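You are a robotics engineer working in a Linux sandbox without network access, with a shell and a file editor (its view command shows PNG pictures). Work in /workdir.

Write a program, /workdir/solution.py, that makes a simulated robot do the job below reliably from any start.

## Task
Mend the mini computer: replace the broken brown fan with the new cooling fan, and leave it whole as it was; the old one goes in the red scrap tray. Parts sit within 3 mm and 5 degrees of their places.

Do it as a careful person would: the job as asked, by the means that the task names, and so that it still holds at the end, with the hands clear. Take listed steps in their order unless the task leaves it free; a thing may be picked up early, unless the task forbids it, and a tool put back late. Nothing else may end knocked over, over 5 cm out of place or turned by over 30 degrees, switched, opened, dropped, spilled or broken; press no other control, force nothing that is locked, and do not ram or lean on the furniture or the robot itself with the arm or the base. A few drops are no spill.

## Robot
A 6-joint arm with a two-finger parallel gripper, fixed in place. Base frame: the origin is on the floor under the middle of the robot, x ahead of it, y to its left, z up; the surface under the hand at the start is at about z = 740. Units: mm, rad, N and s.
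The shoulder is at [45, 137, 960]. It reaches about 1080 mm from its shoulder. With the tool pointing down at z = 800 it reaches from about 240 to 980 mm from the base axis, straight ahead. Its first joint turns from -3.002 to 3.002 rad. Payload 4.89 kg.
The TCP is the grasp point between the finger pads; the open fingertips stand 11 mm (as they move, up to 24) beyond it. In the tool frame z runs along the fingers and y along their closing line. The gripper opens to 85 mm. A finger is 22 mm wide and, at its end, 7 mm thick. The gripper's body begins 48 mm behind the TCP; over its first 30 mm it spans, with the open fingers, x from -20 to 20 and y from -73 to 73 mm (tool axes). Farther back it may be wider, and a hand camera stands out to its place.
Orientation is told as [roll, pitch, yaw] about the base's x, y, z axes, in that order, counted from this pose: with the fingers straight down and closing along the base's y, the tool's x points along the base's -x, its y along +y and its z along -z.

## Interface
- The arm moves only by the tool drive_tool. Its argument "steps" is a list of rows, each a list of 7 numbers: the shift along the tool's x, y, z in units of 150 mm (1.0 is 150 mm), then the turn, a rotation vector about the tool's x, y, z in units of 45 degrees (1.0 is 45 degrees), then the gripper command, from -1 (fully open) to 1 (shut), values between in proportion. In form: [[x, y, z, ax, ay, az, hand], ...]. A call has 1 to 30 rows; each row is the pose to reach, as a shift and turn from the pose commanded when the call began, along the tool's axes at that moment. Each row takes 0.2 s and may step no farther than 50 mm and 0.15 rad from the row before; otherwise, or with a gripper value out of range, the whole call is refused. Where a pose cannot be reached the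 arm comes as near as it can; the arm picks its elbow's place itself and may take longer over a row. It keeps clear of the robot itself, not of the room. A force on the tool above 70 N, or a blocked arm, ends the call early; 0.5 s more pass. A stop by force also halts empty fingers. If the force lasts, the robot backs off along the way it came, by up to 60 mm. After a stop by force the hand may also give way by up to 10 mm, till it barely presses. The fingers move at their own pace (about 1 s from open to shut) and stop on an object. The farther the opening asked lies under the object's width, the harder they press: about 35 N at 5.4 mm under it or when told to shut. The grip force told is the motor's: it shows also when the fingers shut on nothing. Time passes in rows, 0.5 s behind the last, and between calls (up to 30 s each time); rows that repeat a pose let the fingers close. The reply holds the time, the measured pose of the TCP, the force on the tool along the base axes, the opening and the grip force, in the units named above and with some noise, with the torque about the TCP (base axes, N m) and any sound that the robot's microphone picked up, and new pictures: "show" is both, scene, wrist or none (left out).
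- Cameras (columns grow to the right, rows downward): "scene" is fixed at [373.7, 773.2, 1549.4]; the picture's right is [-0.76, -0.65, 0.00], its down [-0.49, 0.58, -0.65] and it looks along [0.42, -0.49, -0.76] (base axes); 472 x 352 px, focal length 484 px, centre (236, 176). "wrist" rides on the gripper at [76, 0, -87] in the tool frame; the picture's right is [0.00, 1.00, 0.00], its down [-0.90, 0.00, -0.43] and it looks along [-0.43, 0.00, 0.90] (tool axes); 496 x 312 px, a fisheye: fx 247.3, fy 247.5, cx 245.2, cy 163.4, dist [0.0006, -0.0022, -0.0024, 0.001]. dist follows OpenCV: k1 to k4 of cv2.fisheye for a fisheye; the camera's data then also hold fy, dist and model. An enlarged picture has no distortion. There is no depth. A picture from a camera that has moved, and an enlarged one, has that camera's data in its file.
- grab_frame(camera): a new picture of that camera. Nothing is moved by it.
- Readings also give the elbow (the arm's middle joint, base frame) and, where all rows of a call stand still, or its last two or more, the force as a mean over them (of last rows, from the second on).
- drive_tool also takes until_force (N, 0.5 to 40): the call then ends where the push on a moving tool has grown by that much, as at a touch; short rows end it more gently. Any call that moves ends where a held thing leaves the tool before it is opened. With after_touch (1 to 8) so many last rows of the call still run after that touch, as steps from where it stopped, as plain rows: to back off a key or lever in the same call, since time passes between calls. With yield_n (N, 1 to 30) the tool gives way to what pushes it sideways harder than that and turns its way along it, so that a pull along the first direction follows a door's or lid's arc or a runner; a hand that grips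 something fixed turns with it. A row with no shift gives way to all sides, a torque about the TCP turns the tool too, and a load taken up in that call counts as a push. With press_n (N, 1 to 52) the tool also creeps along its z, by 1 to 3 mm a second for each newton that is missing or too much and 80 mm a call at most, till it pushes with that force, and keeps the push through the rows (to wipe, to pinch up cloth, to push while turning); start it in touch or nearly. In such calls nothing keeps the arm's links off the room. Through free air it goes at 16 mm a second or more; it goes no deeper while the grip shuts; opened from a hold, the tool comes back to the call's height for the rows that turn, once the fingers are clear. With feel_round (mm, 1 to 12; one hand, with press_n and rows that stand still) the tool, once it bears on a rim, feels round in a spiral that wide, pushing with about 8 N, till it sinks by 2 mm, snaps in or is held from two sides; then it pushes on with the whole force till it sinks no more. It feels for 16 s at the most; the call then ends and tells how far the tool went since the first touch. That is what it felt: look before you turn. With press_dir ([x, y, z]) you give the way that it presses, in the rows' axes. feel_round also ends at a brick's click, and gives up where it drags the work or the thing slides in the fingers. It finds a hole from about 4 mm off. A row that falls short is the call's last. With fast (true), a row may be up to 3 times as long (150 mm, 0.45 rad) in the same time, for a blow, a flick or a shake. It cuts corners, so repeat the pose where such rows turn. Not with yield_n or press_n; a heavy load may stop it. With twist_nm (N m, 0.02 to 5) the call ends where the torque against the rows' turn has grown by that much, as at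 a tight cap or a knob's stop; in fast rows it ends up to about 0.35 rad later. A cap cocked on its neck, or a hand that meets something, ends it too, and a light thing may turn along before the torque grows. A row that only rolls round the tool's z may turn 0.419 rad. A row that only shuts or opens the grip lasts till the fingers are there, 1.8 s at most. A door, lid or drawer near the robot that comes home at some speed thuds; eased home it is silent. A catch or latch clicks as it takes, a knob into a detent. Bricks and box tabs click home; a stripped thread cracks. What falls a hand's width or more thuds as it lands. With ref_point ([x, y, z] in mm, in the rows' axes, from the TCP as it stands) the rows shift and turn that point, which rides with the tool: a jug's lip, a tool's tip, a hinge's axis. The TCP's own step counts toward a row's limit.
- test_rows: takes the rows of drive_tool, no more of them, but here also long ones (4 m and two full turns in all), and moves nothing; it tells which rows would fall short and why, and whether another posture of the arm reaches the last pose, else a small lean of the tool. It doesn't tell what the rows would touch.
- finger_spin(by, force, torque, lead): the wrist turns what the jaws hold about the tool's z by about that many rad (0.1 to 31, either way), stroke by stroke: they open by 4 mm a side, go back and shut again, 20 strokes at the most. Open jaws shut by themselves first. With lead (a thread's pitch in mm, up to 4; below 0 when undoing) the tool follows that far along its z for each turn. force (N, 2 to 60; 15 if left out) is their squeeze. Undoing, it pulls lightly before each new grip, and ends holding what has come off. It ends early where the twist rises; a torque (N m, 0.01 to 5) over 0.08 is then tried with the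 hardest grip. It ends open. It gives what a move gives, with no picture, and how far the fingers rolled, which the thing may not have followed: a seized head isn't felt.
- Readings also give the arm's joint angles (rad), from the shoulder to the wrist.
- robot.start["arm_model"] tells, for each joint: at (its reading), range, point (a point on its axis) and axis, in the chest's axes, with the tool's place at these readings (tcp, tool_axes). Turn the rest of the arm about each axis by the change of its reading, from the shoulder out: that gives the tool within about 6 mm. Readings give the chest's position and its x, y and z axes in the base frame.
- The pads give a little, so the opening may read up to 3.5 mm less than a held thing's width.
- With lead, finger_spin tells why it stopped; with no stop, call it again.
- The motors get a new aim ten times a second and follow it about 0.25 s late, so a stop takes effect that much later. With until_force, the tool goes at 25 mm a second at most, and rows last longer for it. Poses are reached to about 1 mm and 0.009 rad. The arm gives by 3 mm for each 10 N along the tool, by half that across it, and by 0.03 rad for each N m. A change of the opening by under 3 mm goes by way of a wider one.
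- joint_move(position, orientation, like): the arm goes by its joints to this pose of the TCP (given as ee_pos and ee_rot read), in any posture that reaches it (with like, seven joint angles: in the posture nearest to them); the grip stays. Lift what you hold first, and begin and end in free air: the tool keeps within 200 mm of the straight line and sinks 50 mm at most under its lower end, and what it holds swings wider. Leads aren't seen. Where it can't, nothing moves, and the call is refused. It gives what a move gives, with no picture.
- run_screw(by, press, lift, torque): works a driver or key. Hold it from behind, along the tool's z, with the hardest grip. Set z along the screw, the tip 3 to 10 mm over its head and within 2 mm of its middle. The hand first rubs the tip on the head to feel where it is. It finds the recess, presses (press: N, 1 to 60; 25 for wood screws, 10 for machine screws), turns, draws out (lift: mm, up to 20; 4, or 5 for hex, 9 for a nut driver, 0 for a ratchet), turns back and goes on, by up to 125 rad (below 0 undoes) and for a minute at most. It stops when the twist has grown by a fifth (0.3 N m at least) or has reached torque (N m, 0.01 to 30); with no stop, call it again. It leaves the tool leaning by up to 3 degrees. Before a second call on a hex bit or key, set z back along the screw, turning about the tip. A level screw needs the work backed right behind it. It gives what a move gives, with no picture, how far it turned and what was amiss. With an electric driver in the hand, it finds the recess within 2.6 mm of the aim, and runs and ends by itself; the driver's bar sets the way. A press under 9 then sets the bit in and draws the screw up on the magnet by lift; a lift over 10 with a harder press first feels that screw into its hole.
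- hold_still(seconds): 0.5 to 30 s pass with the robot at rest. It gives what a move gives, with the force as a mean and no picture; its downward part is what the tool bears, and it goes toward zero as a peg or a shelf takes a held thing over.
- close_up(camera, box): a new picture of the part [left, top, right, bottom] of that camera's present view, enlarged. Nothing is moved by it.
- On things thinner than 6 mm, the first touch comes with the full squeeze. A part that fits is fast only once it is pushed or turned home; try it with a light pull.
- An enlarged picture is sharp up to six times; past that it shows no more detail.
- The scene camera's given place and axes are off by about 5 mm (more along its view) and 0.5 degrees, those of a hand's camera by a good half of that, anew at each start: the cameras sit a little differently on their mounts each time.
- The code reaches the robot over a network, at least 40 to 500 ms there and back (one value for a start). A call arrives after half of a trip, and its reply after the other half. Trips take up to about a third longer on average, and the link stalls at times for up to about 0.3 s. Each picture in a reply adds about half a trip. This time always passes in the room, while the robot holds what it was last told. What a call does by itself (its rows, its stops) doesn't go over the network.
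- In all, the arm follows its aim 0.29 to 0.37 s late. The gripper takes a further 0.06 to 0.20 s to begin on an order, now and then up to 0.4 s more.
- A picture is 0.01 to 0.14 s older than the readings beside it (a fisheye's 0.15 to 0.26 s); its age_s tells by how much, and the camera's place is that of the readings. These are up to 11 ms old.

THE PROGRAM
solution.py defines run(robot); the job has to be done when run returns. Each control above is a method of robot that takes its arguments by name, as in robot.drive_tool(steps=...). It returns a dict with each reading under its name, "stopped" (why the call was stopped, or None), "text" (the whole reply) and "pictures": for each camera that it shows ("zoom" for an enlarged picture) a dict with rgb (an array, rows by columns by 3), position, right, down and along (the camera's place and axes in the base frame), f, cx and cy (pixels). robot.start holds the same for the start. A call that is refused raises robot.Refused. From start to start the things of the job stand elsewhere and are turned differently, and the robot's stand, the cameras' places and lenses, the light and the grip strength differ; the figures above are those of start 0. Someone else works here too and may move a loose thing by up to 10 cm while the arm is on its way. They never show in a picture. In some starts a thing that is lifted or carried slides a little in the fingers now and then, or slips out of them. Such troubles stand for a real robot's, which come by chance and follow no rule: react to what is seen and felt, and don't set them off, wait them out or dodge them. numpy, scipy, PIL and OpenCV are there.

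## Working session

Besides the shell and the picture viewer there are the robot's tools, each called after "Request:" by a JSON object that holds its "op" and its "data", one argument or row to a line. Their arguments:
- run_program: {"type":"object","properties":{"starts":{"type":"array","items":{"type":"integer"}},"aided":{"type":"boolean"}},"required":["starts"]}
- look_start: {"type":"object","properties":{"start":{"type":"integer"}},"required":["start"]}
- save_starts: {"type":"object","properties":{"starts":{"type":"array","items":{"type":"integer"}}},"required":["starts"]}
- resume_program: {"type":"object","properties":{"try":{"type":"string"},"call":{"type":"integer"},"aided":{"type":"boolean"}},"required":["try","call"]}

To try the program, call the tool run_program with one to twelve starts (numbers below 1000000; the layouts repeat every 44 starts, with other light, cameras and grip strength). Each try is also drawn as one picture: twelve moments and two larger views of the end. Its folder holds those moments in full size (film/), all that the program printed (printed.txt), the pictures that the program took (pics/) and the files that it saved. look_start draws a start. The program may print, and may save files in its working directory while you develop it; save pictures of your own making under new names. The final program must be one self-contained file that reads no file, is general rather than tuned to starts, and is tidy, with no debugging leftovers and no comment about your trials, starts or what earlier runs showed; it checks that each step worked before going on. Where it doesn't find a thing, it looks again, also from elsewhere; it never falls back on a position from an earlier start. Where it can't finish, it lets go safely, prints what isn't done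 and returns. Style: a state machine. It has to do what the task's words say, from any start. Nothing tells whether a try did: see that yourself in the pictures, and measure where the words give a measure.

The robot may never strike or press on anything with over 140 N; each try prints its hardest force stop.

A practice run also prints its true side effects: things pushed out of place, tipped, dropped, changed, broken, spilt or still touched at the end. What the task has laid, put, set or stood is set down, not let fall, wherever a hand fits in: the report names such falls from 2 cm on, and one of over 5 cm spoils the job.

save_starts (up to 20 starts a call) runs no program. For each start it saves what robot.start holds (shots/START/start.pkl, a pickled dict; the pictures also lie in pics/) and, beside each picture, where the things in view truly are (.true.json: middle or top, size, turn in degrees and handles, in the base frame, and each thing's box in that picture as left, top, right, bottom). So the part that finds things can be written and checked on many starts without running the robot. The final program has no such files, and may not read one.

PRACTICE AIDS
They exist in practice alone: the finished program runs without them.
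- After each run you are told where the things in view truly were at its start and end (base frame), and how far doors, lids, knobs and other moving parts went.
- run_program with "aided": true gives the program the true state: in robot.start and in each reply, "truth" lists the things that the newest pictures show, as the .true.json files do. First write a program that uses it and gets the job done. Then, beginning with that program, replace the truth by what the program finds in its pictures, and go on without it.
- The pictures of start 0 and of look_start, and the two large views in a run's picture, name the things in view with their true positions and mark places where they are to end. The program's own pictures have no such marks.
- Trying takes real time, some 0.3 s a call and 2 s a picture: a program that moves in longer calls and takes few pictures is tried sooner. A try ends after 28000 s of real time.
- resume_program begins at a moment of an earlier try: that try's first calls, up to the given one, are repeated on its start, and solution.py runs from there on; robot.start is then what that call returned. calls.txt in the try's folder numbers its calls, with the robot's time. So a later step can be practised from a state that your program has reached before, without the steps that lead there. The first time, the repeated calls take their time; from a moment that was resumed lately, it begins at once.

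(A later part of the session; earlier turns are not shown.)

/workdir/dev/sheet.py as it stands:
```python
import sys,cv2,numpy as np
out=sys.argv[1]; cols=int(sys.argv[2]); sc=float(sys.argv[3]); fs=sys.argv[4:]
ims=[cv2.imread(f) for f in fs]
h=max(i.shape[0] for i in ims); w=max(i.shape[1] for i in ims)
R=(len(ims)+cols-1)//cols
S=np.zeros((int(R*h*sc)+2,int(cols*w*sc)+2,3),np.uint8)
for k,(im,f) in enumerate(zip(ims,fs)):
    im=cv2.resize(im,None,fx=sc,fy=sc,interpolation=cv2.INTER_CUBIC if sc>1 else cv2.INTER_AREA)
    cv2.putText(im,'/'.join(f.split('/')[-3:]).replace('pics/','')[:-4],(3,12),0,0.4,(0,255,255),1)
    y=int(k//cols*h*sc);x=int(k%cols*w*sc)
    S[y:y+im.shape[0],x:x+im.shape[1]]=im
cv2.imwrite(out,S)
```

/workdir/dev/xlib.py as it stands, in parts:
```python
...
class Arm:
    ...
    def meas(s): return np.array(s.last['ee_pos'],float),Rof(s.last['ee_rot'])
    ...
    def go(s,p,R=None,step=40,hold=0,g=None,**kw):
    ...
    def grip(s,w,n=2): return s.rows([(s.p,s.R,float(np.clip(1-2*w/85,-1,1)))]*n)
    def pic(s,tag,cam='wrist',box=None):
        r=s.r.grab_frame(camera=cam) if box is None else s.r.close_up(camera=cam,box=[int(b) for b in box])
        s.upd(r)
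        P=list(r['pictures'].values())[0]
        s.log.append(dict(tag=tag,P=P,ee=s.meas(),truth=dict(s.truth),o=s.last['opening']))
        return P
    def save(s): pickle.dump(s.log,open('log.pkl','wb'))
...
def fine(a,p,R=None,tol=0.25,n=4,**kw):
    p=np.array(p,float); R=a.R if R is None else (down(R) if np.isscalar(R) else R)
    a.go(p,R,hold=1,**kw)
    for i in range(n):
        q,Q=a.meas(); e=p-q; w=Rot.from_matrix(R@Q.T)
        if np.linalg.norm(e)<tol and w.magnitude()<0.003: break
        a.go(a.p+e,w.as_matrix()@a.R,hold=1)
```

Request:
{"op": "resume_program", "data": {
  "try": "runs/005_start0",
  "call": 40,
  "aided": true
}}

```text
start 0: the program ran to its end; ended at 142 s after 74 calls; force stops 0; side effects: none; picture: runs/006_start0/film.png
truly, at the start (base frame, mm): mini computer case middle [781.0, 527.0, 770.0], turned -123.0 degrees; cooling fan middle [688.0, 366.0, 747.0], turned -113.0 degrees; vented lid middle [781.0, 527.0, 805.0], turned -123.0 degrees; red scrap tray top [765.0, 236.0, 744.0], turned 76.0 degrees; red scrap tray middle [765.0, 236.0, 752.0], turned 76.0 degrees
truly, at the end (base frame, mm): mini computer case middle [780.0, 527.0, 770.0], turned -123.0 degrees; cooling fan middle [688.0, 366.0, 747.0], turned -113.0 degrees; blue fan clip middle [639.0, 651.0, 747.0], turned -123.0 degrees; vented lid middle [560.0, 480.0, 752.0], turned -123.0 degrees; broken brown fan middle [765.0, 236.0, 751.0], turned -123.0 degrees; red scrap tray top [765.0, 236.0, 744.0], turned 76.0 degrees; computer leaflet middle [1038.0, 371.0, 873.0], turned -83.0 degrees; red scrap tray middle [765.0, 236.0, 752.0], turned 76.0 degrees
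|   
t 129.9 cmd [780.3 527.  815. ] pos [781.2, 526.3, 813.0] [0.0, 0.0, -0.572] F [-0.4, -0.3, 0.2] M [-0.03, -0.03, 0.01] o 61.9 0.1 |   
t 131.0 cmd [779.4 527.7 817. ] pos [779.8, 527.4, 816.2] [0.0, 0.0, -0.581] F [-0.3, -0.1, -0.4] M [0.0, 0.01, 0.0] o 61.9 0.1 |   
t 132.1 cmd [779.9 527.3 815.8] pos [779.8, 527.4, 816.1] [0.0, 0.0, -0.581] F [0.5, -0.1, -0.3] M [0.01, -0.03, 0.01] o 61.9 0.1 |   
t 133.2 cmd [780.4 526.9 814.7] pos [780.6, 527.0, 814.3] [0.0, 0.0, -0.573] F [-0.5, 0.5, 1.2] M [-0.04, -0.02, 0.01] o 61.9 0.1 |   
t 134.3 cmd [780.1 526.9 815.4] pos [780.1, 527.1, 815.4] [0.0, 0.0, -0.573] F [0.3, 0.6, 0.1] M [0.02, -0.01, -0.02] o 61.9 0.1 |   
t 137.8 cmd [780.3 527.  850. ] pos [780.7, 527.3, 850.1] [0.002, 0.0, 0.995] F [-0.1, 0.1, -0.1] M [0.0, 0.01, 0.05] o 61.9 0.1 |   
t 138.9 cmd [779.9 526.7 849.9] pos [780.7, 527.3, 850.1] [0.002, 0.0, 0.993] F [0.5, -0.1, -0.9] M [0.02, 0.0, 0.01] o 61.9 0.1 |   
t 140.0 cmd [779.5 526.4 849.8] pos [779.8, 526.7, 850.1] [0.002, 0.0, 0.993] F [-0.3, 0.9, -0.5] M [0.03, 0.01, -0.01] o 61.9 0.0 |   
t 141.1 cmd [780.  526.7 849.7] pos [780.1, 527.9, 849.6] [0.0, 0.0, 0.993] F [-0.6, -0.2, -0.7] M [-0.03, -0.02, 0.0] o 61.9 0.0 |   
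t 142.2 cmd [780.2 525.8 850.1] pos [779.9, 526.7, 849.4] [0.002, 0.0, 1.001] F [0.1, -0.4, 0.0] M [0.0, 0.0, 0.01] o 61.9 0.1 |   
{'mini computer case': {'name': 'mini computer case', 'centre': [780.0, 527.0, 770.0], 'size': [160.0, 140.0, 60.0], 'yaw': -123.0, 'tilt': 0, 'foot_top_z': [740.0, 800.0]}, 'cooling fan': {'name': 'cooling fan', 'centre': [688.0, 366.0, 747.0], 'size': [50.0, 50.0, 15.0], 'yaw': -113.0, 'tilt': 0, 'foot_top_z': [740.0, 755.0]}, 'vented lid': {'name': 'vented lid', 'centre': [560.0, 480.0, 752.0], 'size': [160.0, 140.0, 24.0], 'yaw': -123.0, 'tilt': 0, 'foot_top_z': [740.0, 764.0]}, 'computer leaflet': {'name': 'computer leaflet', 'centre': [1038.0, 371.0, 873.0], 'size': [420.0, 193.0, 265.0], 'yaw': -83.0, 'tilt': 0, 'foot_top_z': [740.0, 1005.0]}, 'red scrap tray': {'name': 'red scrap tray', 'centre': [765.0, 236.0, 752.0], 'size': [130.0, 110.0, 25.0], 'yaw': 76.0, 'tilt': 0, 'foot_top_z': [740.0, 765.0]}, 'blue fan clip': {'name': 'blue fan clip', 'centre': [639.0, 651.0, 747.0], 'size': [16.0, 100.0, 15.0], 'yaw': -123.0, 'tilt': 0, 'foot_top_z': [740.0, 755.0]}, 'broken brown fan': {'name': 'broken brown fan', 'centre': [765.0, 236.0, 751.0], 'size': [50.0, 50.0, 15.0], 'yaw': -123.0, 'tilt': 0, 'foot_top_z': [744.0, 759.0]}}
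```

```bash
cd /workdir; cat runs/006_start0/printed.txt | cut -c1-230 | head -64; python3 dev/sheet.py dev/s.png 4 0.95 $(ls runs/006_start0/pics/*.png | tail -n 18)
```

```text
t 60.5 cmd [780.3 527.  850. ] pos [780.3, 527.7, 849.6] [0.0, 0.0, -0.57] F [-0.7, 0.6, 0.5] M [0.01, 0.01, -0.03] o 85.0 0.1 |   
t 61.6 cmd [780.3 526.3 850.4] pos [781.2, 526.9, 849.5] [0.0, 0.0, -0.579] F [0.1, -0.1, -0.2] M [0.0, 0.0, -0.01] o 85.0 0.0 |   
t 62.7 cmd [779.4 526.4 850.9] pos [779.5, 526.9, 850.5] [0.0, 0.0, -0.579] F [0.0, 0.6, -1.0] M [0.02, 0.01, 0.01] o 85.0 0.0 |   
t 63.8 cmd [780.2 526.5 850.4] pos [780.3, 527.7, 850.6] [0.0, 0.0, -0.57] F [-0.6, 0.7, 0.4] M [0.01, -0.02, 0.02] o 85.0 0.0 |   
t 64.9 cmd [780.2 525.8 849.8] pos [780.4, 526.2, 849.5] [0.0, 0.0, -0.579] F [-0.3, 0.4, -0.3] M [0.0, -0.01, 0.04] o 85.0 0.2 |   
t 67.1 cmd [780.2 525.8 849.8] pos [780.4, 526.2, 849.5] [0.0, 0.0, -0.579] F [-0.6, 0.6, 0.0] M [0.04, 0.0, 0.01] o 30.1 0.1 |   [-0.14, -0.14, 0.04]
t 68.2 cmd [780.3 527.  810.3] pos [778.5, 526.1, 808.3] [-0.005, 0.004, -0.572] F [-0.8, 0.9, 0.0] M [-0.01, 0.02, -0.02] o 30.1 0.0 |   
t 69.3 cmd [782.1 527.9 812.3] pos [781.0, 528.3, 811.0] [0.004, 0.002, -0.572] F [0.1, -0.7, -0.4] M [0.01, 0.02, 0.0] o 30.1 0.1 |   
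t 70.5 cmd [781.4 526.6 811.6] pos [780.3, 527.4, 811.2] [0.003, 0.0, -0.581] F [0.3, 0.3, 0.9] M [-0.02, 0.01, 0.02] o 30.1 0.2 |   
t 71.6 cmd [781.4 526.2 810.7] pos [780.9, 526.8, 810.2] [-0.005, 0.003, -0.572] F [0.5, -0.3, 0.3] M [0.0, 0.03, 0.0] o 30.1 0.0 |   
t 72.7 cmd [780.8 526.4 810.8] pos [780.0, 527.6, 811.3] [0.002, -0.007, -0.581] F [-0.2, -0.2, -0.2] M [0.01, 0.0, -0.05] o 30.1 0.2 |   
t 74.8 cmd [780.8 526.4 810.8] pos [779.7, 527.2, 811.3] [0.0, -0.007, -0.581] F [0.0, 0.1, 0.2] M [0.0, -0.01, 0.0] o 12.8 34.4 |   [-0.11, -0.41, 0.08]
t 77.9 cmd [780.8 526.4 825.8] pos [780.8, 527.4, 825.9] [0.0, -0.007, -0.581] F [0.8, -0.1, 0.8] M [-0.03, -0.01, 0.05] o 12.8 34.9 |  pop [-0.04, -0.05, -0.02]
t 80.2 cmd [780.8 526.4 870.8] pos [780.4, 527.6, 871.0] [0.0, -0.007, -0.581] F [0.3, -0.7, 0.6] M [-0.02, 0.01, 0.02] o 12.8 34.9 |   [-0.25, -0.07, -0.08]
t 82.4 cmd [640.  650.  870.8] pos [640.7, 649.6, 870.3] [0.002, -0.002, -0.582] F [0.5, -0.6, -1.0] M [0.0, 0.01, 0.01] o 12.8 34.5 |   
t 83.9 cmd [640.  650.  775.8] pos [637.7, 650.2, 775.5] [0.002, -0.002, -0.582] F [0.0, -0.3, 0.1] M [0.0, 0.01, -0.01] o 12.8 34.8 |   
t 86.8 cmd [640.  650.  763.8] pos [639.2, 650.5, 770.2] [0.002, -0.007, -0.581] F [0.4, -0.6, 0.0] M [-0.03, 0.0, -0.02] o 12.8 34.4 | stopped in row 11: the force on the tool changed b  
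t 88.5 cmd [639.2 650.5 770.2] pos [638.9, 651.1, 770.2] [0.002, -0.007, -0.581] F [0.2, 0.3, -0.2] M [-0.02, -0.02, -0.01] o 30.0 0.2 |   [0.09, -0.26, 0.22]
t 89.6 cmd [639.2 650.5 800.2] pos [640.0, 649.7, 799.2] [0.002, -0.007, -0.581] F [-0.1, 0.1, 0.4] M [0.05, -0.01, 0.03] o 30.0 0.0 |   
t 90.8 cmd [639.2 650.5 880.2] pos [640.0, 649.8, 878.7] [0.002, -0.007, -0.581] F [0.4, 0.7, 0.1] M [-0.01, -0.02, 0.01] o 30.0 0.1 |   
t 92.5 cmd [639.2 650.5 880.2] pos [640.1, 649.8, 878.9] [0.002, -0.007, -0.581] F [0.4, 0.1, -0.9] M [-0.02, 0.01, 0.0] o 62.0 0.1 |   [-0.04, 0.08, 0.18]
t 94.5 cmd [780.3 527.  850. ] pos [781.5, 527.7, 850.1] [0.003, 0.0, -0.572] F [0.3, -0.7, 0.0] M [0.0, -0.04, -0.03] o 62.0 0.0 |   
t 95.6 cmd [779.1 526.3 849.9] pos [780.1, 526.7, 849.3] [-0.005, 0.002, -0.581] F [0.4, 0.1, -0.3] M [0.03, 0.01, -0.02] o 62.0 0.0 |   
t 96.7 cmd [779.3 526.6 850.6] pos [780.3, 527.1, 849.7] [0.002, -0.002, -0.573] F [0.6, -0.3, -0.4] M [-0.02, 0.0, 0.02] o 62.0 0.0 |   
t 97.8 cmd [779.3 526.5 850.9] pos [780.3, 527.2, 850.1] [0.004, -0.002, -0.573] F [-0.8, 0.0, 0.7] M [-0.02, -0.01, 0.01] o 62.0 0.0 |   
t 98.9 cmd [779.3 526.3 850.8] pos [780.3, 527.3, 850.1] [-0.005, 0.002, -0.581] F [0.3, 0.5, 0.4] M [0.02, 0.0, -0.03] o 62.0 0.0 |   
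t 100.5 cmd [780.3 527.  789.1] pos [779.5, 527.5, 788.9] [0.002, 0.0, -0.572] F [0.0, -0.9, 0.2] M [-0.01, -0.01, 0.02] o 62.0 0.2 |   
t 101.6 cmd [781.1 526.5 789.3] pos [780.3, 526.6, 788.9] [-0.007, 0.002, -0.581] F [0.0, 0.6, -0.2] M [0.03, 0.0, 0.03] o 62.0 0.0 |   
t 102.7 cmd [781.1 526.9 789.5] pos [780.3, 526.6, 789.0] [0.002, -0.002, -0.572] F [0.5, -0.2, -1.1] M [-0.01, -0.03, -0.01] o 62.0 0.0 |   
t 103.8 cmd [781.1 527.3 789.6] pos [781.1, 527.3, 788.9] [0.002, 0.0, -0.572] F [-0.6, -0.4, -0.5] M [-0.01, 0.02, 0.0] o 62.0 0.1 |   
t 104.9 cmd [780.3 527.  789.8] pos [781.1, 527.4, 789.0] [0.002, -0.002, -0.581] F [0.1, 0.2, -0.2] M [0.0, 0.02, -0.01] o 62.0 0.0 |   
t 106.8 cmd [780.3 527.  789.8] pos [781.1, 527.3, 789.1] [0.002, 0.0, -0.581] F [-0.3, -0.4, -0.3] M [-0.02, 0.03, 0.01] o 49.9 34.6 |   [-0.02, 0.11, 0.03]
t 109.8 cmd [780.3 527.  804.8] pos [780.8, 527.4, 804.2] [0.002, 0.0, -0.581] F [-0.7, 0.2, 0.2] M [0.0, 0.04, -0.01] o 49.9 33.8 |   [-0.16, 0.12, -0.22]
t 112.1 cmd [780.3 527.  849.8] pos [780.7, 526.1, 849.3] [0.002, 0.0, -0.581] F [0.3, 0.2, -0.5] M [-0.02, 0.02, -0.01] o 49.9 34.2 |   [-0.35, -0.24, -0.06]
t 114.9 cmd [765.  236.  849.8] pos [765.3, 236.6, 848.2] [0.002, -0.002, -0.581] F [-0.2, 0.3, -0.9] M [0.01, 0.01, -0.02] o 49.9 34.8 |   
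t 116.2 cmd [765. 236. 773.] pos [764.9, 236.7, 770.2] [0.002, -0.002, -0.581] F [-0.1, 0.3, -0.2] M [-0.01, -0.03, 0.01] o 49.9 34.5 |   
t 118.2 cmd [765. 236. 761.] pos [765.7, 235.8, 767.2] [0.002, 0.0, -0.581] F [0.5, -0.5, 0.0] M [0.03, 0.02, 0.01] o 49.9 33.8 | stopped in row 7: the force on the tool changed by  
t 119.9 cmd [765.7 235.8 767.2] pos [765.7, 235.8, 767.1] [0.002, 0.0, -0.581] F [0.2, 0.5, -0.4] M [0.0, 0.02, 0.02] o 61.9 0.0 |   [0.09, -0.14, 0.19]
t 121.4 cmd [765.7 235.8 867.2] pos [765.1, 237.6, 866.6] [0.002, -0.002, -0.581] F [0.0, 0.9, 0.4] M [-0.01, 0.01, 0.01] o 61.9 0.1 |   
t 124.1 cmd [780.3 527.  850. ] pos [779.9, 526.3, 850.2] [0.0, -0.002, -0.579] F [0.4, -0.7, -0.3] M [-0.02, -0.01, -0.01] o 61.9 0.0 |   
t 125.2 cmd [780.7 527.7 849.8] pos [780.6, 527.0, 849.7] [0.002, 0.0, -0.572] F [-0.3, 0.4, -0.3] M [0.0, -0.01, -0.02] o 61.9 0.1 |   
t 126.3 cmd [780.4 527.7 850.1] pos [780.6, 526.9, 849.5] [-0.007, 0.002, -0.581] F [0.3, 0.4, 0.7] M [-0.02, -0.02, 0.0] o 61.9 0.0 |   
t 127.4 cmd [780.1 527.8 850.6] pos [780.4, 528.0, 850.4] [0.002, 0.0, -0.572] F [-0.1, 0.2, 0.0] M [0.0, 0.01, 0.02] o 61.9 0.1 |   
t 128.5 cmd [780.  526.8 850.2] pos [780.9, 527.0, 849.3] [0.0, 0.0, -0.572] F [0.5, -0.1, 0.3] M [-0.01, 0.03, -0.02] o 61.9 0.0 |   
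t 129.9 cmd [780.3 527.  815. ] pos [781.2, 526.3, 813.0] [0.0, 0.0, -0.572] F [-0.4, -0.3, 0.2] M [-0.03, -0.03, 0.01] o 61.9 0.1 |   
t 131.0 cmd [779.4 527.7 817. ] pos [779.8, 527.4, 816.2] [0.0, 0.0, -0.581] F [-0.3, -0.1, -0.4] M [0.0, 0.01, 0.0] o 61.9 0.1 |   
t 132.1 cmd [779.9 527.3 815.8] pos [779.8, 527.4, 816.1] [0.0, 0.0, -0.581] F [0.5, -0.1, -0.3] M [0.01, -0.03, 0.01] o 61.9 0.1 |   
t 133.2 cmd [780.4 526.9 814.7] pos [780.6, 527.0, 814.3] [0.0, 0.0, -0.573] F [-0.5, 0.5, 1.2] M [-0.04, -0.02, 0.01] o 61.9 0.1 |   
t 134.3 cmd [780.1 526.9 815.4] pos [780.1, 527.1, 815.4] [0.0, 0.0, -0.573] F [0.3, 0.6, 0.1] M [0.02, -0.01, -0.02] o 61.9 0.1 |   
t 137.8 cmd [780.3 527.  850. ] pos [780.7, 527.3, 850.1] [0.002, 0.0, 0.995] F [-0.1, 0.1, -0.1] M [0.0, 0.01, 0.05] o 61.9 0.1 |   
t 138.9 cmd [779.9 526.7 849.9] pos [780.7, 527.3, 850.1] [0.002, 0.0, 0.993] F [0.5, -0.1, -0.9] M [0.02, 0.0, 0.01] o 61.9 0.1 |   
t 140.0 cmd [779.5 526.4 849.8] pos [779.8, 526.7, 850.1] [0.002, 0.0, 0.993] F [-0.3, 0.9, -0.5] M [0.03, 0.01, -0.01] o 61.9 0.0 |   
t 141.1 cmd [780.  526.7 849.7] pos [780.1, 527.9, 849.6] [0.0, 0.0, 0.993] F [-0.6, -0.2, -0.7] M [-0.03, -0.02, 0.0] o 61.9 0.0 |   
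t 142.2 cmd [780.2 525.8 850.1] pos [779.9, 526.7, 849.4] [0.002, 0.0, 1.001] F [0.1, -0.4, 0.0] M [0.0, 0.0, 0.01] o 61.9 0.1 |   
{'mini computer case': {'name': 'mini computer case', 'centre': [780.0, 527.0, 770.0], 'size': [160.0, 140.0, 60.0], 'yaw': -123.0, 'tilt': 0, 'foot_top_z': [740.0, 800.0]}, 'cooling fan': {'name': 'cooling fan', 'centre': [688.0,
```

View /workdir/dev/s.png

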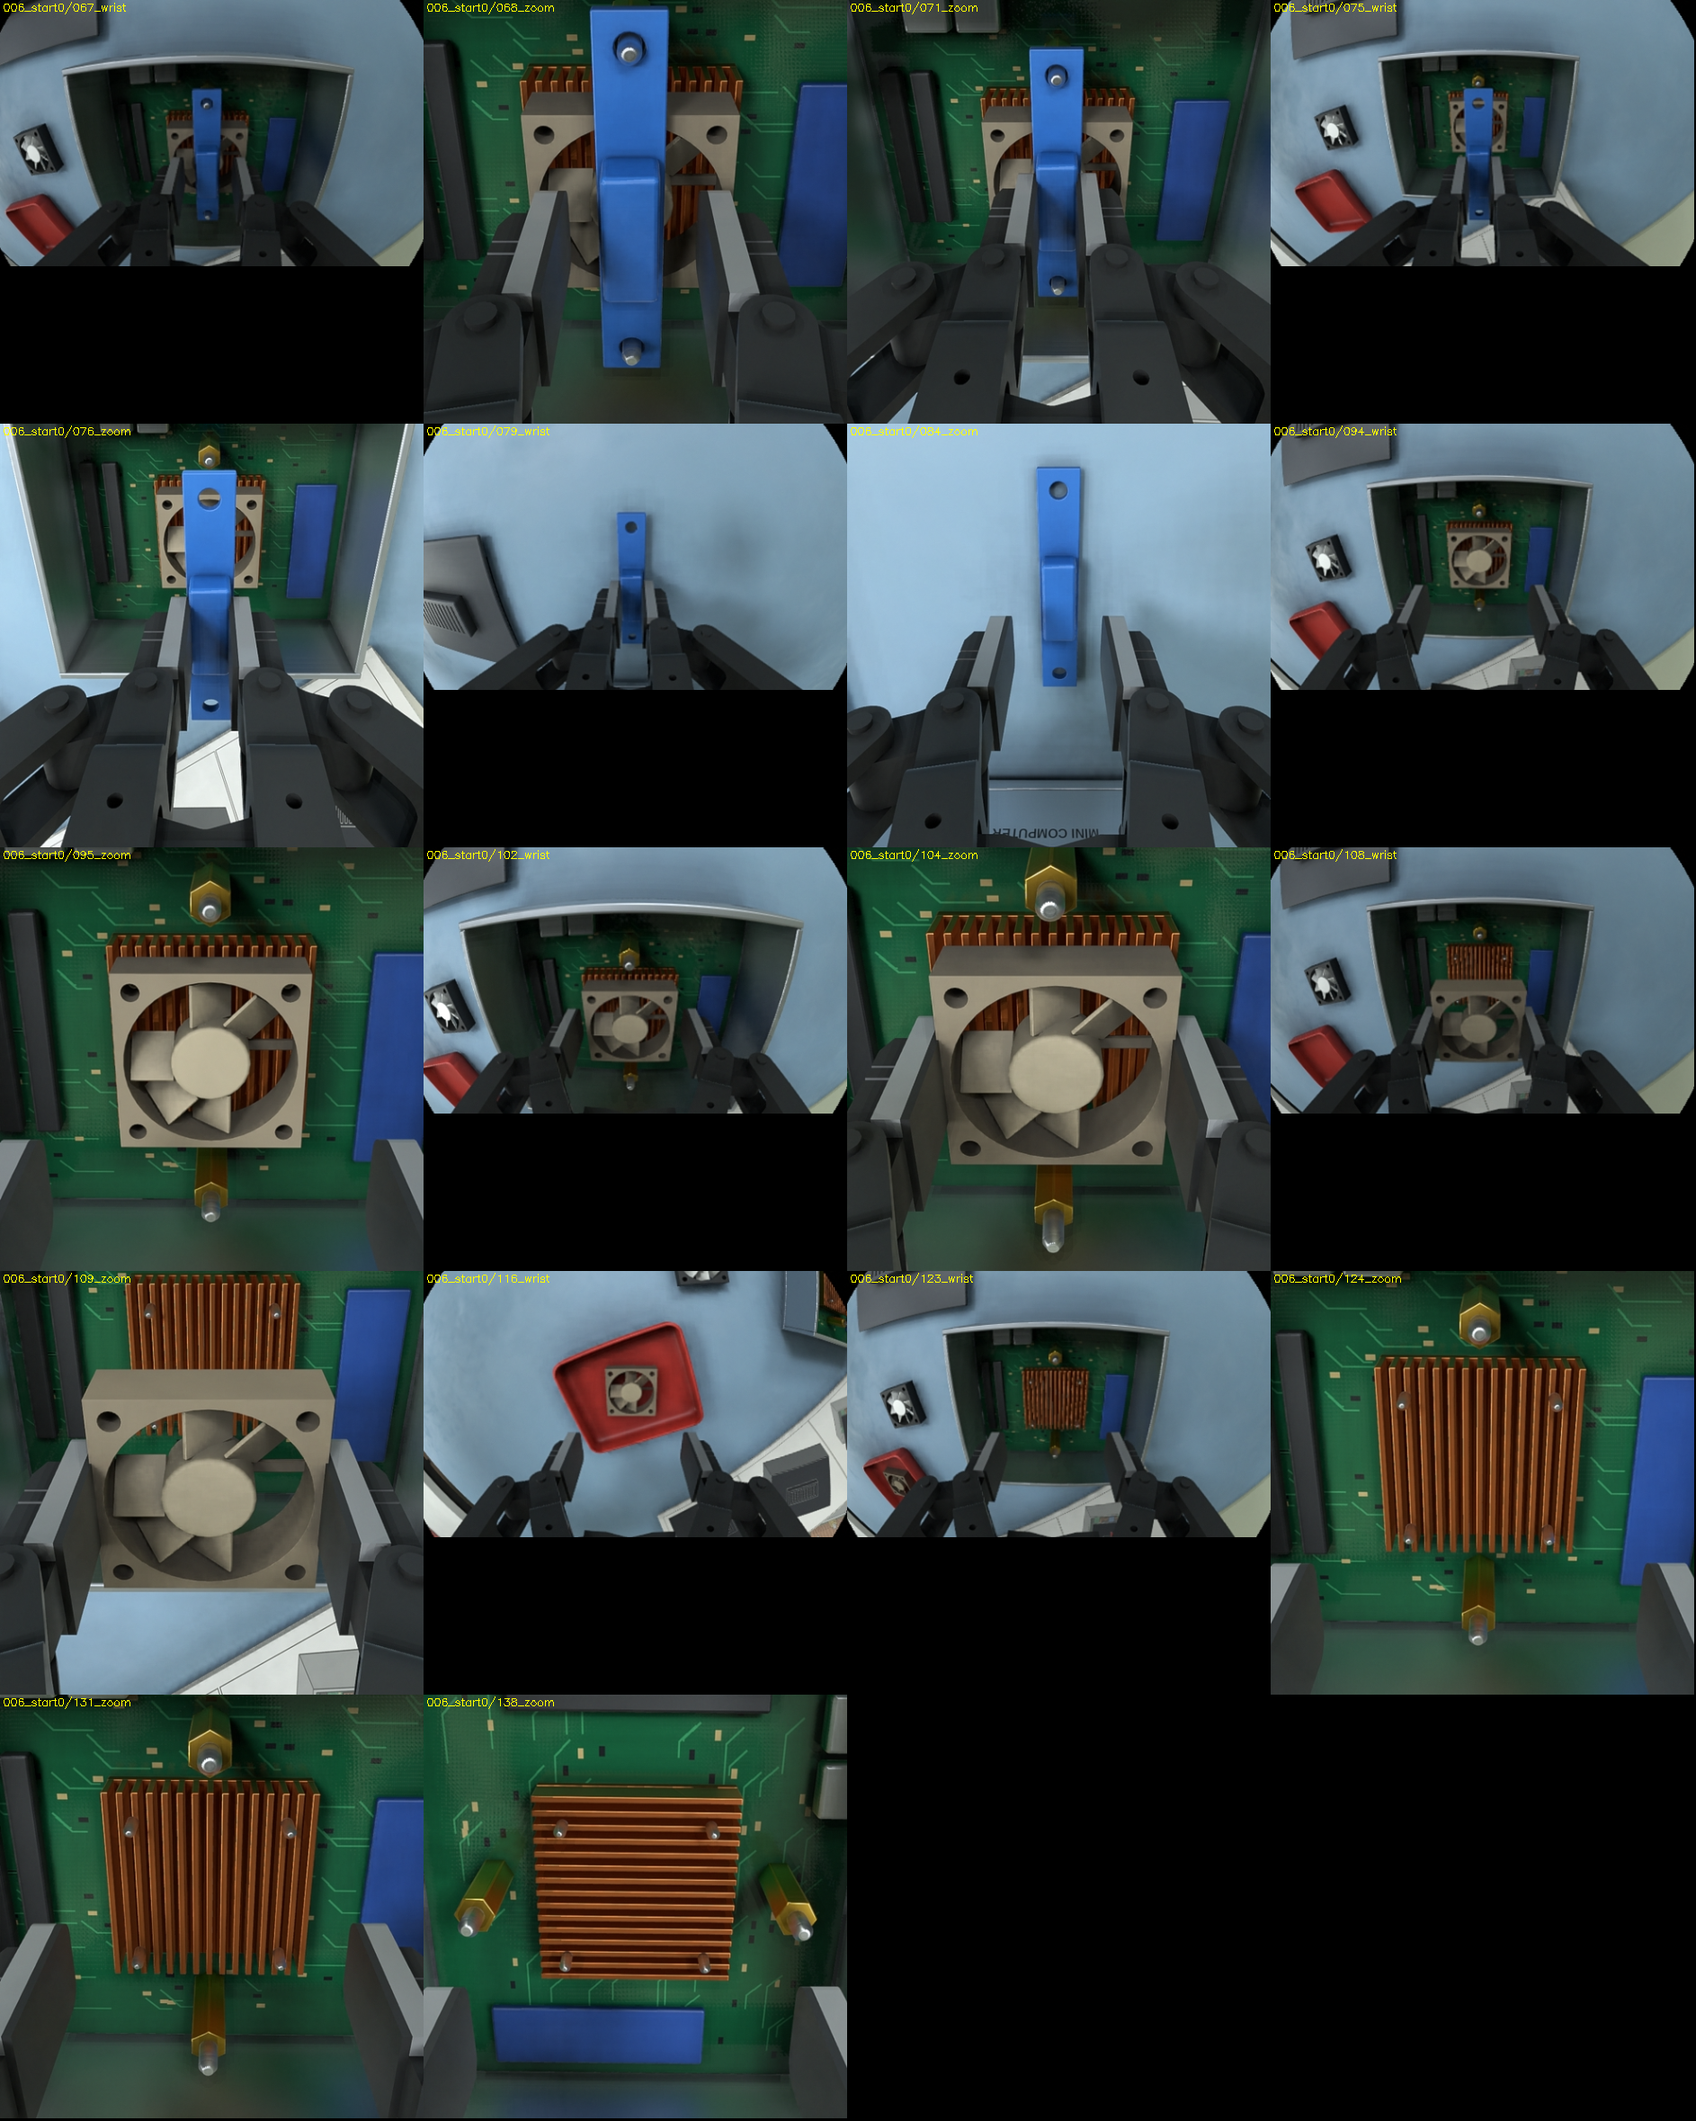

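```bash
cd /workdir; tail -3 runs/006_start0/calls.txt; cat > dev/e3.py <<'E'
def stepdown(a,z0,z1,dz=1.0):
    p=a.p.copy()
    for z in np.arange(z0,z1-1e-6,-dz):
        r=a.go([p[0],p[1],z],hold=2)
        if r['mean force'][2]>25: break
def run(robot):
    a=Arm(robot)
    C=np.array([780.3,527,0]); cy=np.radians(-123)
    y0=cy+np.pi
    Z=lambda z:C+[0,0,z]
    print(robot.test_rows(steps=[[0,0,-1,0,0,0,0],[0,0,-2,0,0,0,0]]))
    a.go([688,366,850],np.radians(-23),hold=1)
    fine(a,[688,366,810],n=1); a.pic('fan',box=[170,100,320,220])
    fine(a,[688,366,742+21.1],n=2)
    a.grip(0,3); a.pic('fanin',box=[160,120,330,280])
    a.go(a.p+[0,0,80],hold=1); a.pic('fanin',box=[160,120,330,280])
    fine(a,Z(835),y0-np.pi/2,n=1); a.pic('fanin',box=[160,120,330,280]); a.pic('w')
    fine(a,Z(802),n=3); a.pic('fanin',box=[160,100,330,280])
    stepdown(a,a.p[2]-1,780)
    a.pic('fanin',box=[160,100,330,280])
    a.go(a.meas()[0],hold=1)
    a.grip(62,3)
    a.go(a.p+[0,0,60],hold=1); a.pic('fanseat',box=[170,100,320,220])
    print(a.truth['cooling fan'])
    a.grip(30)
    a.go([639,651,850]); fine(a,[639,651,770.2],n=2)
    a.grip(0,3)
    a.go(a.p+[0,0,70],hold=1)
    fine(a,Z(840),n=1)
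    fine(a,Z(824),n=3); a.pic('clipin',box=[130,120,360,280])
    stepdown(a,a.p[2]-1,800)
    a.pic('clipin',box=[130,120,360,280])
    for k in range(8): a.go(a.p+[0,0,1],hold=2)
    print(a.truth)
    a.save()
E
cat dev/xlib.py dev/e3.py > solution.py
```

```text
112 141.1 s drive_tool
113 142.2 s drive_tool
114 142.3 s close_up
```

Request:
{"op": "resume_program", "data": {
  "try": "runs/006_start0",
  "call": 113,
  "aided": true
}}

```text
start 0: the program ran to its end; ended at 254 s after 94 calls; force stops 0; side effects: pc clip is still touched; picture: runs/007_start0/film.png
truly, at the start (base frame, mm): mini computer case middle [781.0, 527.0, 770.0], turned -123.0 degrees; cooling fan middle [688.0, 366.0, 747.0], turned -113.0 degrees; vented lid middle [781.0, 527.0, 805.0], turned -123.0 degrees; red scrap tray top [765.0, 236.0, 744.0], turned 76.0 degrees; red scrap tray middle [765.0, 236.0, 752.0], turned 76.0 degrees
truly, at the end (base frame, mm): mini computer case middle [780.0, 527.0, 770.0], turned -123.0 degrees; cooling fan middle [780.0, 528.0, 773.0], turned -123.0 degrees; blue fan clip middle [780.0, 527.0, 789.0], turned -123.0 degrees; vented lid middle [560.0, 480.0, 752.0], turned -123.0 degrees; broken brown fan middle [765.0, 237.0, 751.0], turned -123.0 degrees; red scrap tray top [765.0, 236.0, 744.0], turned 76.0 degrees; computer leaflet middle [1038.0, 371.0, 873.0], turned -83.0 degrees; red scrap tray middle [765.0, 236.0, 752.0], turned 76.0 degrees
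05, 0.17, -0.06] o 12.7 35.2 |   [-9.06, -3.07, 17.75]
t 244.6 cmd [781.2 528.9 801.5] pos [779.2, 527.7, 811.4] [-0.009, -0.005, -0.571] F [-9.3, -2.4, 15.8] M [0.01, 0.17, 0.0] o 12.7 35.0 |   [-8.78, -2.41, 16.27]
t 245.9 cmd [781.2 528.9 802.5] pos [779.2, 527.7, 811.4] [-0.009, -0.005, -0.571] F [-8.3, -3.0, 13.9] M [0.05, 0.13, -0.05] o 12.7 34.4 |   [-8.33, -2.66, 14.71]
t 247.3 cmd [781.2 528.9 803.5] pos [779.3, 527.7, 811.4] [-0.01, -0.005, -0.571] F [-7.4, -2.4, 13.4] M [0.02, 0.18, -0.05] o 12.7 34.2 |   [-8.11, -2.48, 13.0]
t 248.6 cmd [781.2 528.9 804.5] pos [779.3, 527.7, 811.4] [-0.01, -0.005, -0.571] F [-7.6, -1.8, 11.3] M [0.02, 0.15, -0.02] o 12.7 35.0 |   [-7.24, -0.42, 11.22]
t 249.9 cmd [781.2 528.9 805.5] pos [779.3, 527.7, 811.4] [-0.01, -0.005, -0.571] F [-7.6, -1.6, 10.6] M [0.06, 0.07, -0.05] o 12.7 34.6 |   [-7.74, -2.01, 9.53]
t 251.2 cmd [781.2 528.9 806.5] pos [779.3, 527.7, 811.4] [-0.01, -0.005, -0.571] F [-7.5, -0.9, 8.1] M [0.08, 0.07, -0.03] o 12.7 35.2 |   [-6.94, -1.58, 7.77]
t 252.5 cmd [781.2 528.9 807.5] pos [779.3, 527.7, 811.4] [-0.009, -0.005, -0.571] F [-3.1, 0.5, 5.6] M [0.05, 0.09, -0.05] o 12.7 34.5 |   [-3.53, 0.96, 5.93]
t 253.8 cmd [781.2 528.9 808.5] pos [779.3, 527.7, 811.4] [-0.009, -0.005, -0.571] F [-2.9, 1.8, 4.0] M [0.07, 0.08, -0.04] o 12.7 34.6 |   [-2.89, 1.35, 4.07]
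{'mini computer case': {'name': 'mini computer case', 'centre': [780.0, 527.0, 770.0], 'size': [160.0, 140.0, 60.0], 'yaw': -123.0, 'tilt': 0, 'foot_top_z': [740.0, 800.0]}, 'cooling fan': {'name': 'cooling fan', 'centre': [780.0, 528.0, 773.0], 'size': [50.0, 50.0, 15.0], 'yaw': -123.0, 'tilt': 0, 'foot_top_z': [766.0, 781.0]}, 'blue fan clip': {'name': 'blue fan clip', 'centre': [780.0, 527.0, 789.0], 'size': [16.0, 100.0, 15.0], 'yaw': -123.0, 'tilt': 0, 'foot_top_z': [781.0, 796.0]}, 'vented lid': {'name': 'vented lid', 'centre': [560.0, 480.0, 752.0], 'size': [160.0, 140.0, 24.0], 'yaw': -123.0, 'tilt': 0, 'foot_top_z': [740.0, 764.0]}, 'broken brown fan': {'name': 'broken brown fan', 'centre': [765.0, 237.0, 751.0], 'size': [50.0, 50.0, 15.0], 'yaw': -123.0, 'tilt': 0, 'foot_top_z': [744.0, 759.0]}, 'computer leaflet': {'name': 'computer leaflet', 'centre': [1038.0, 371.0, 873.0], 'size': [420.0, 193.0, 265.0], 'yaw': -83.0, 'tilt': 0, 'foot_top_z': [740.0, 1005.0]}, 'red scrap tray': {'name': 'red scrap tray', 'centre': [765.0, 236.0, 752.0], 'size': [130.0, 110.0, 25.0], 'yaw': 76.0, 'tilt': 0, 'foot_top_z': [740.0, 765.0]}}
```

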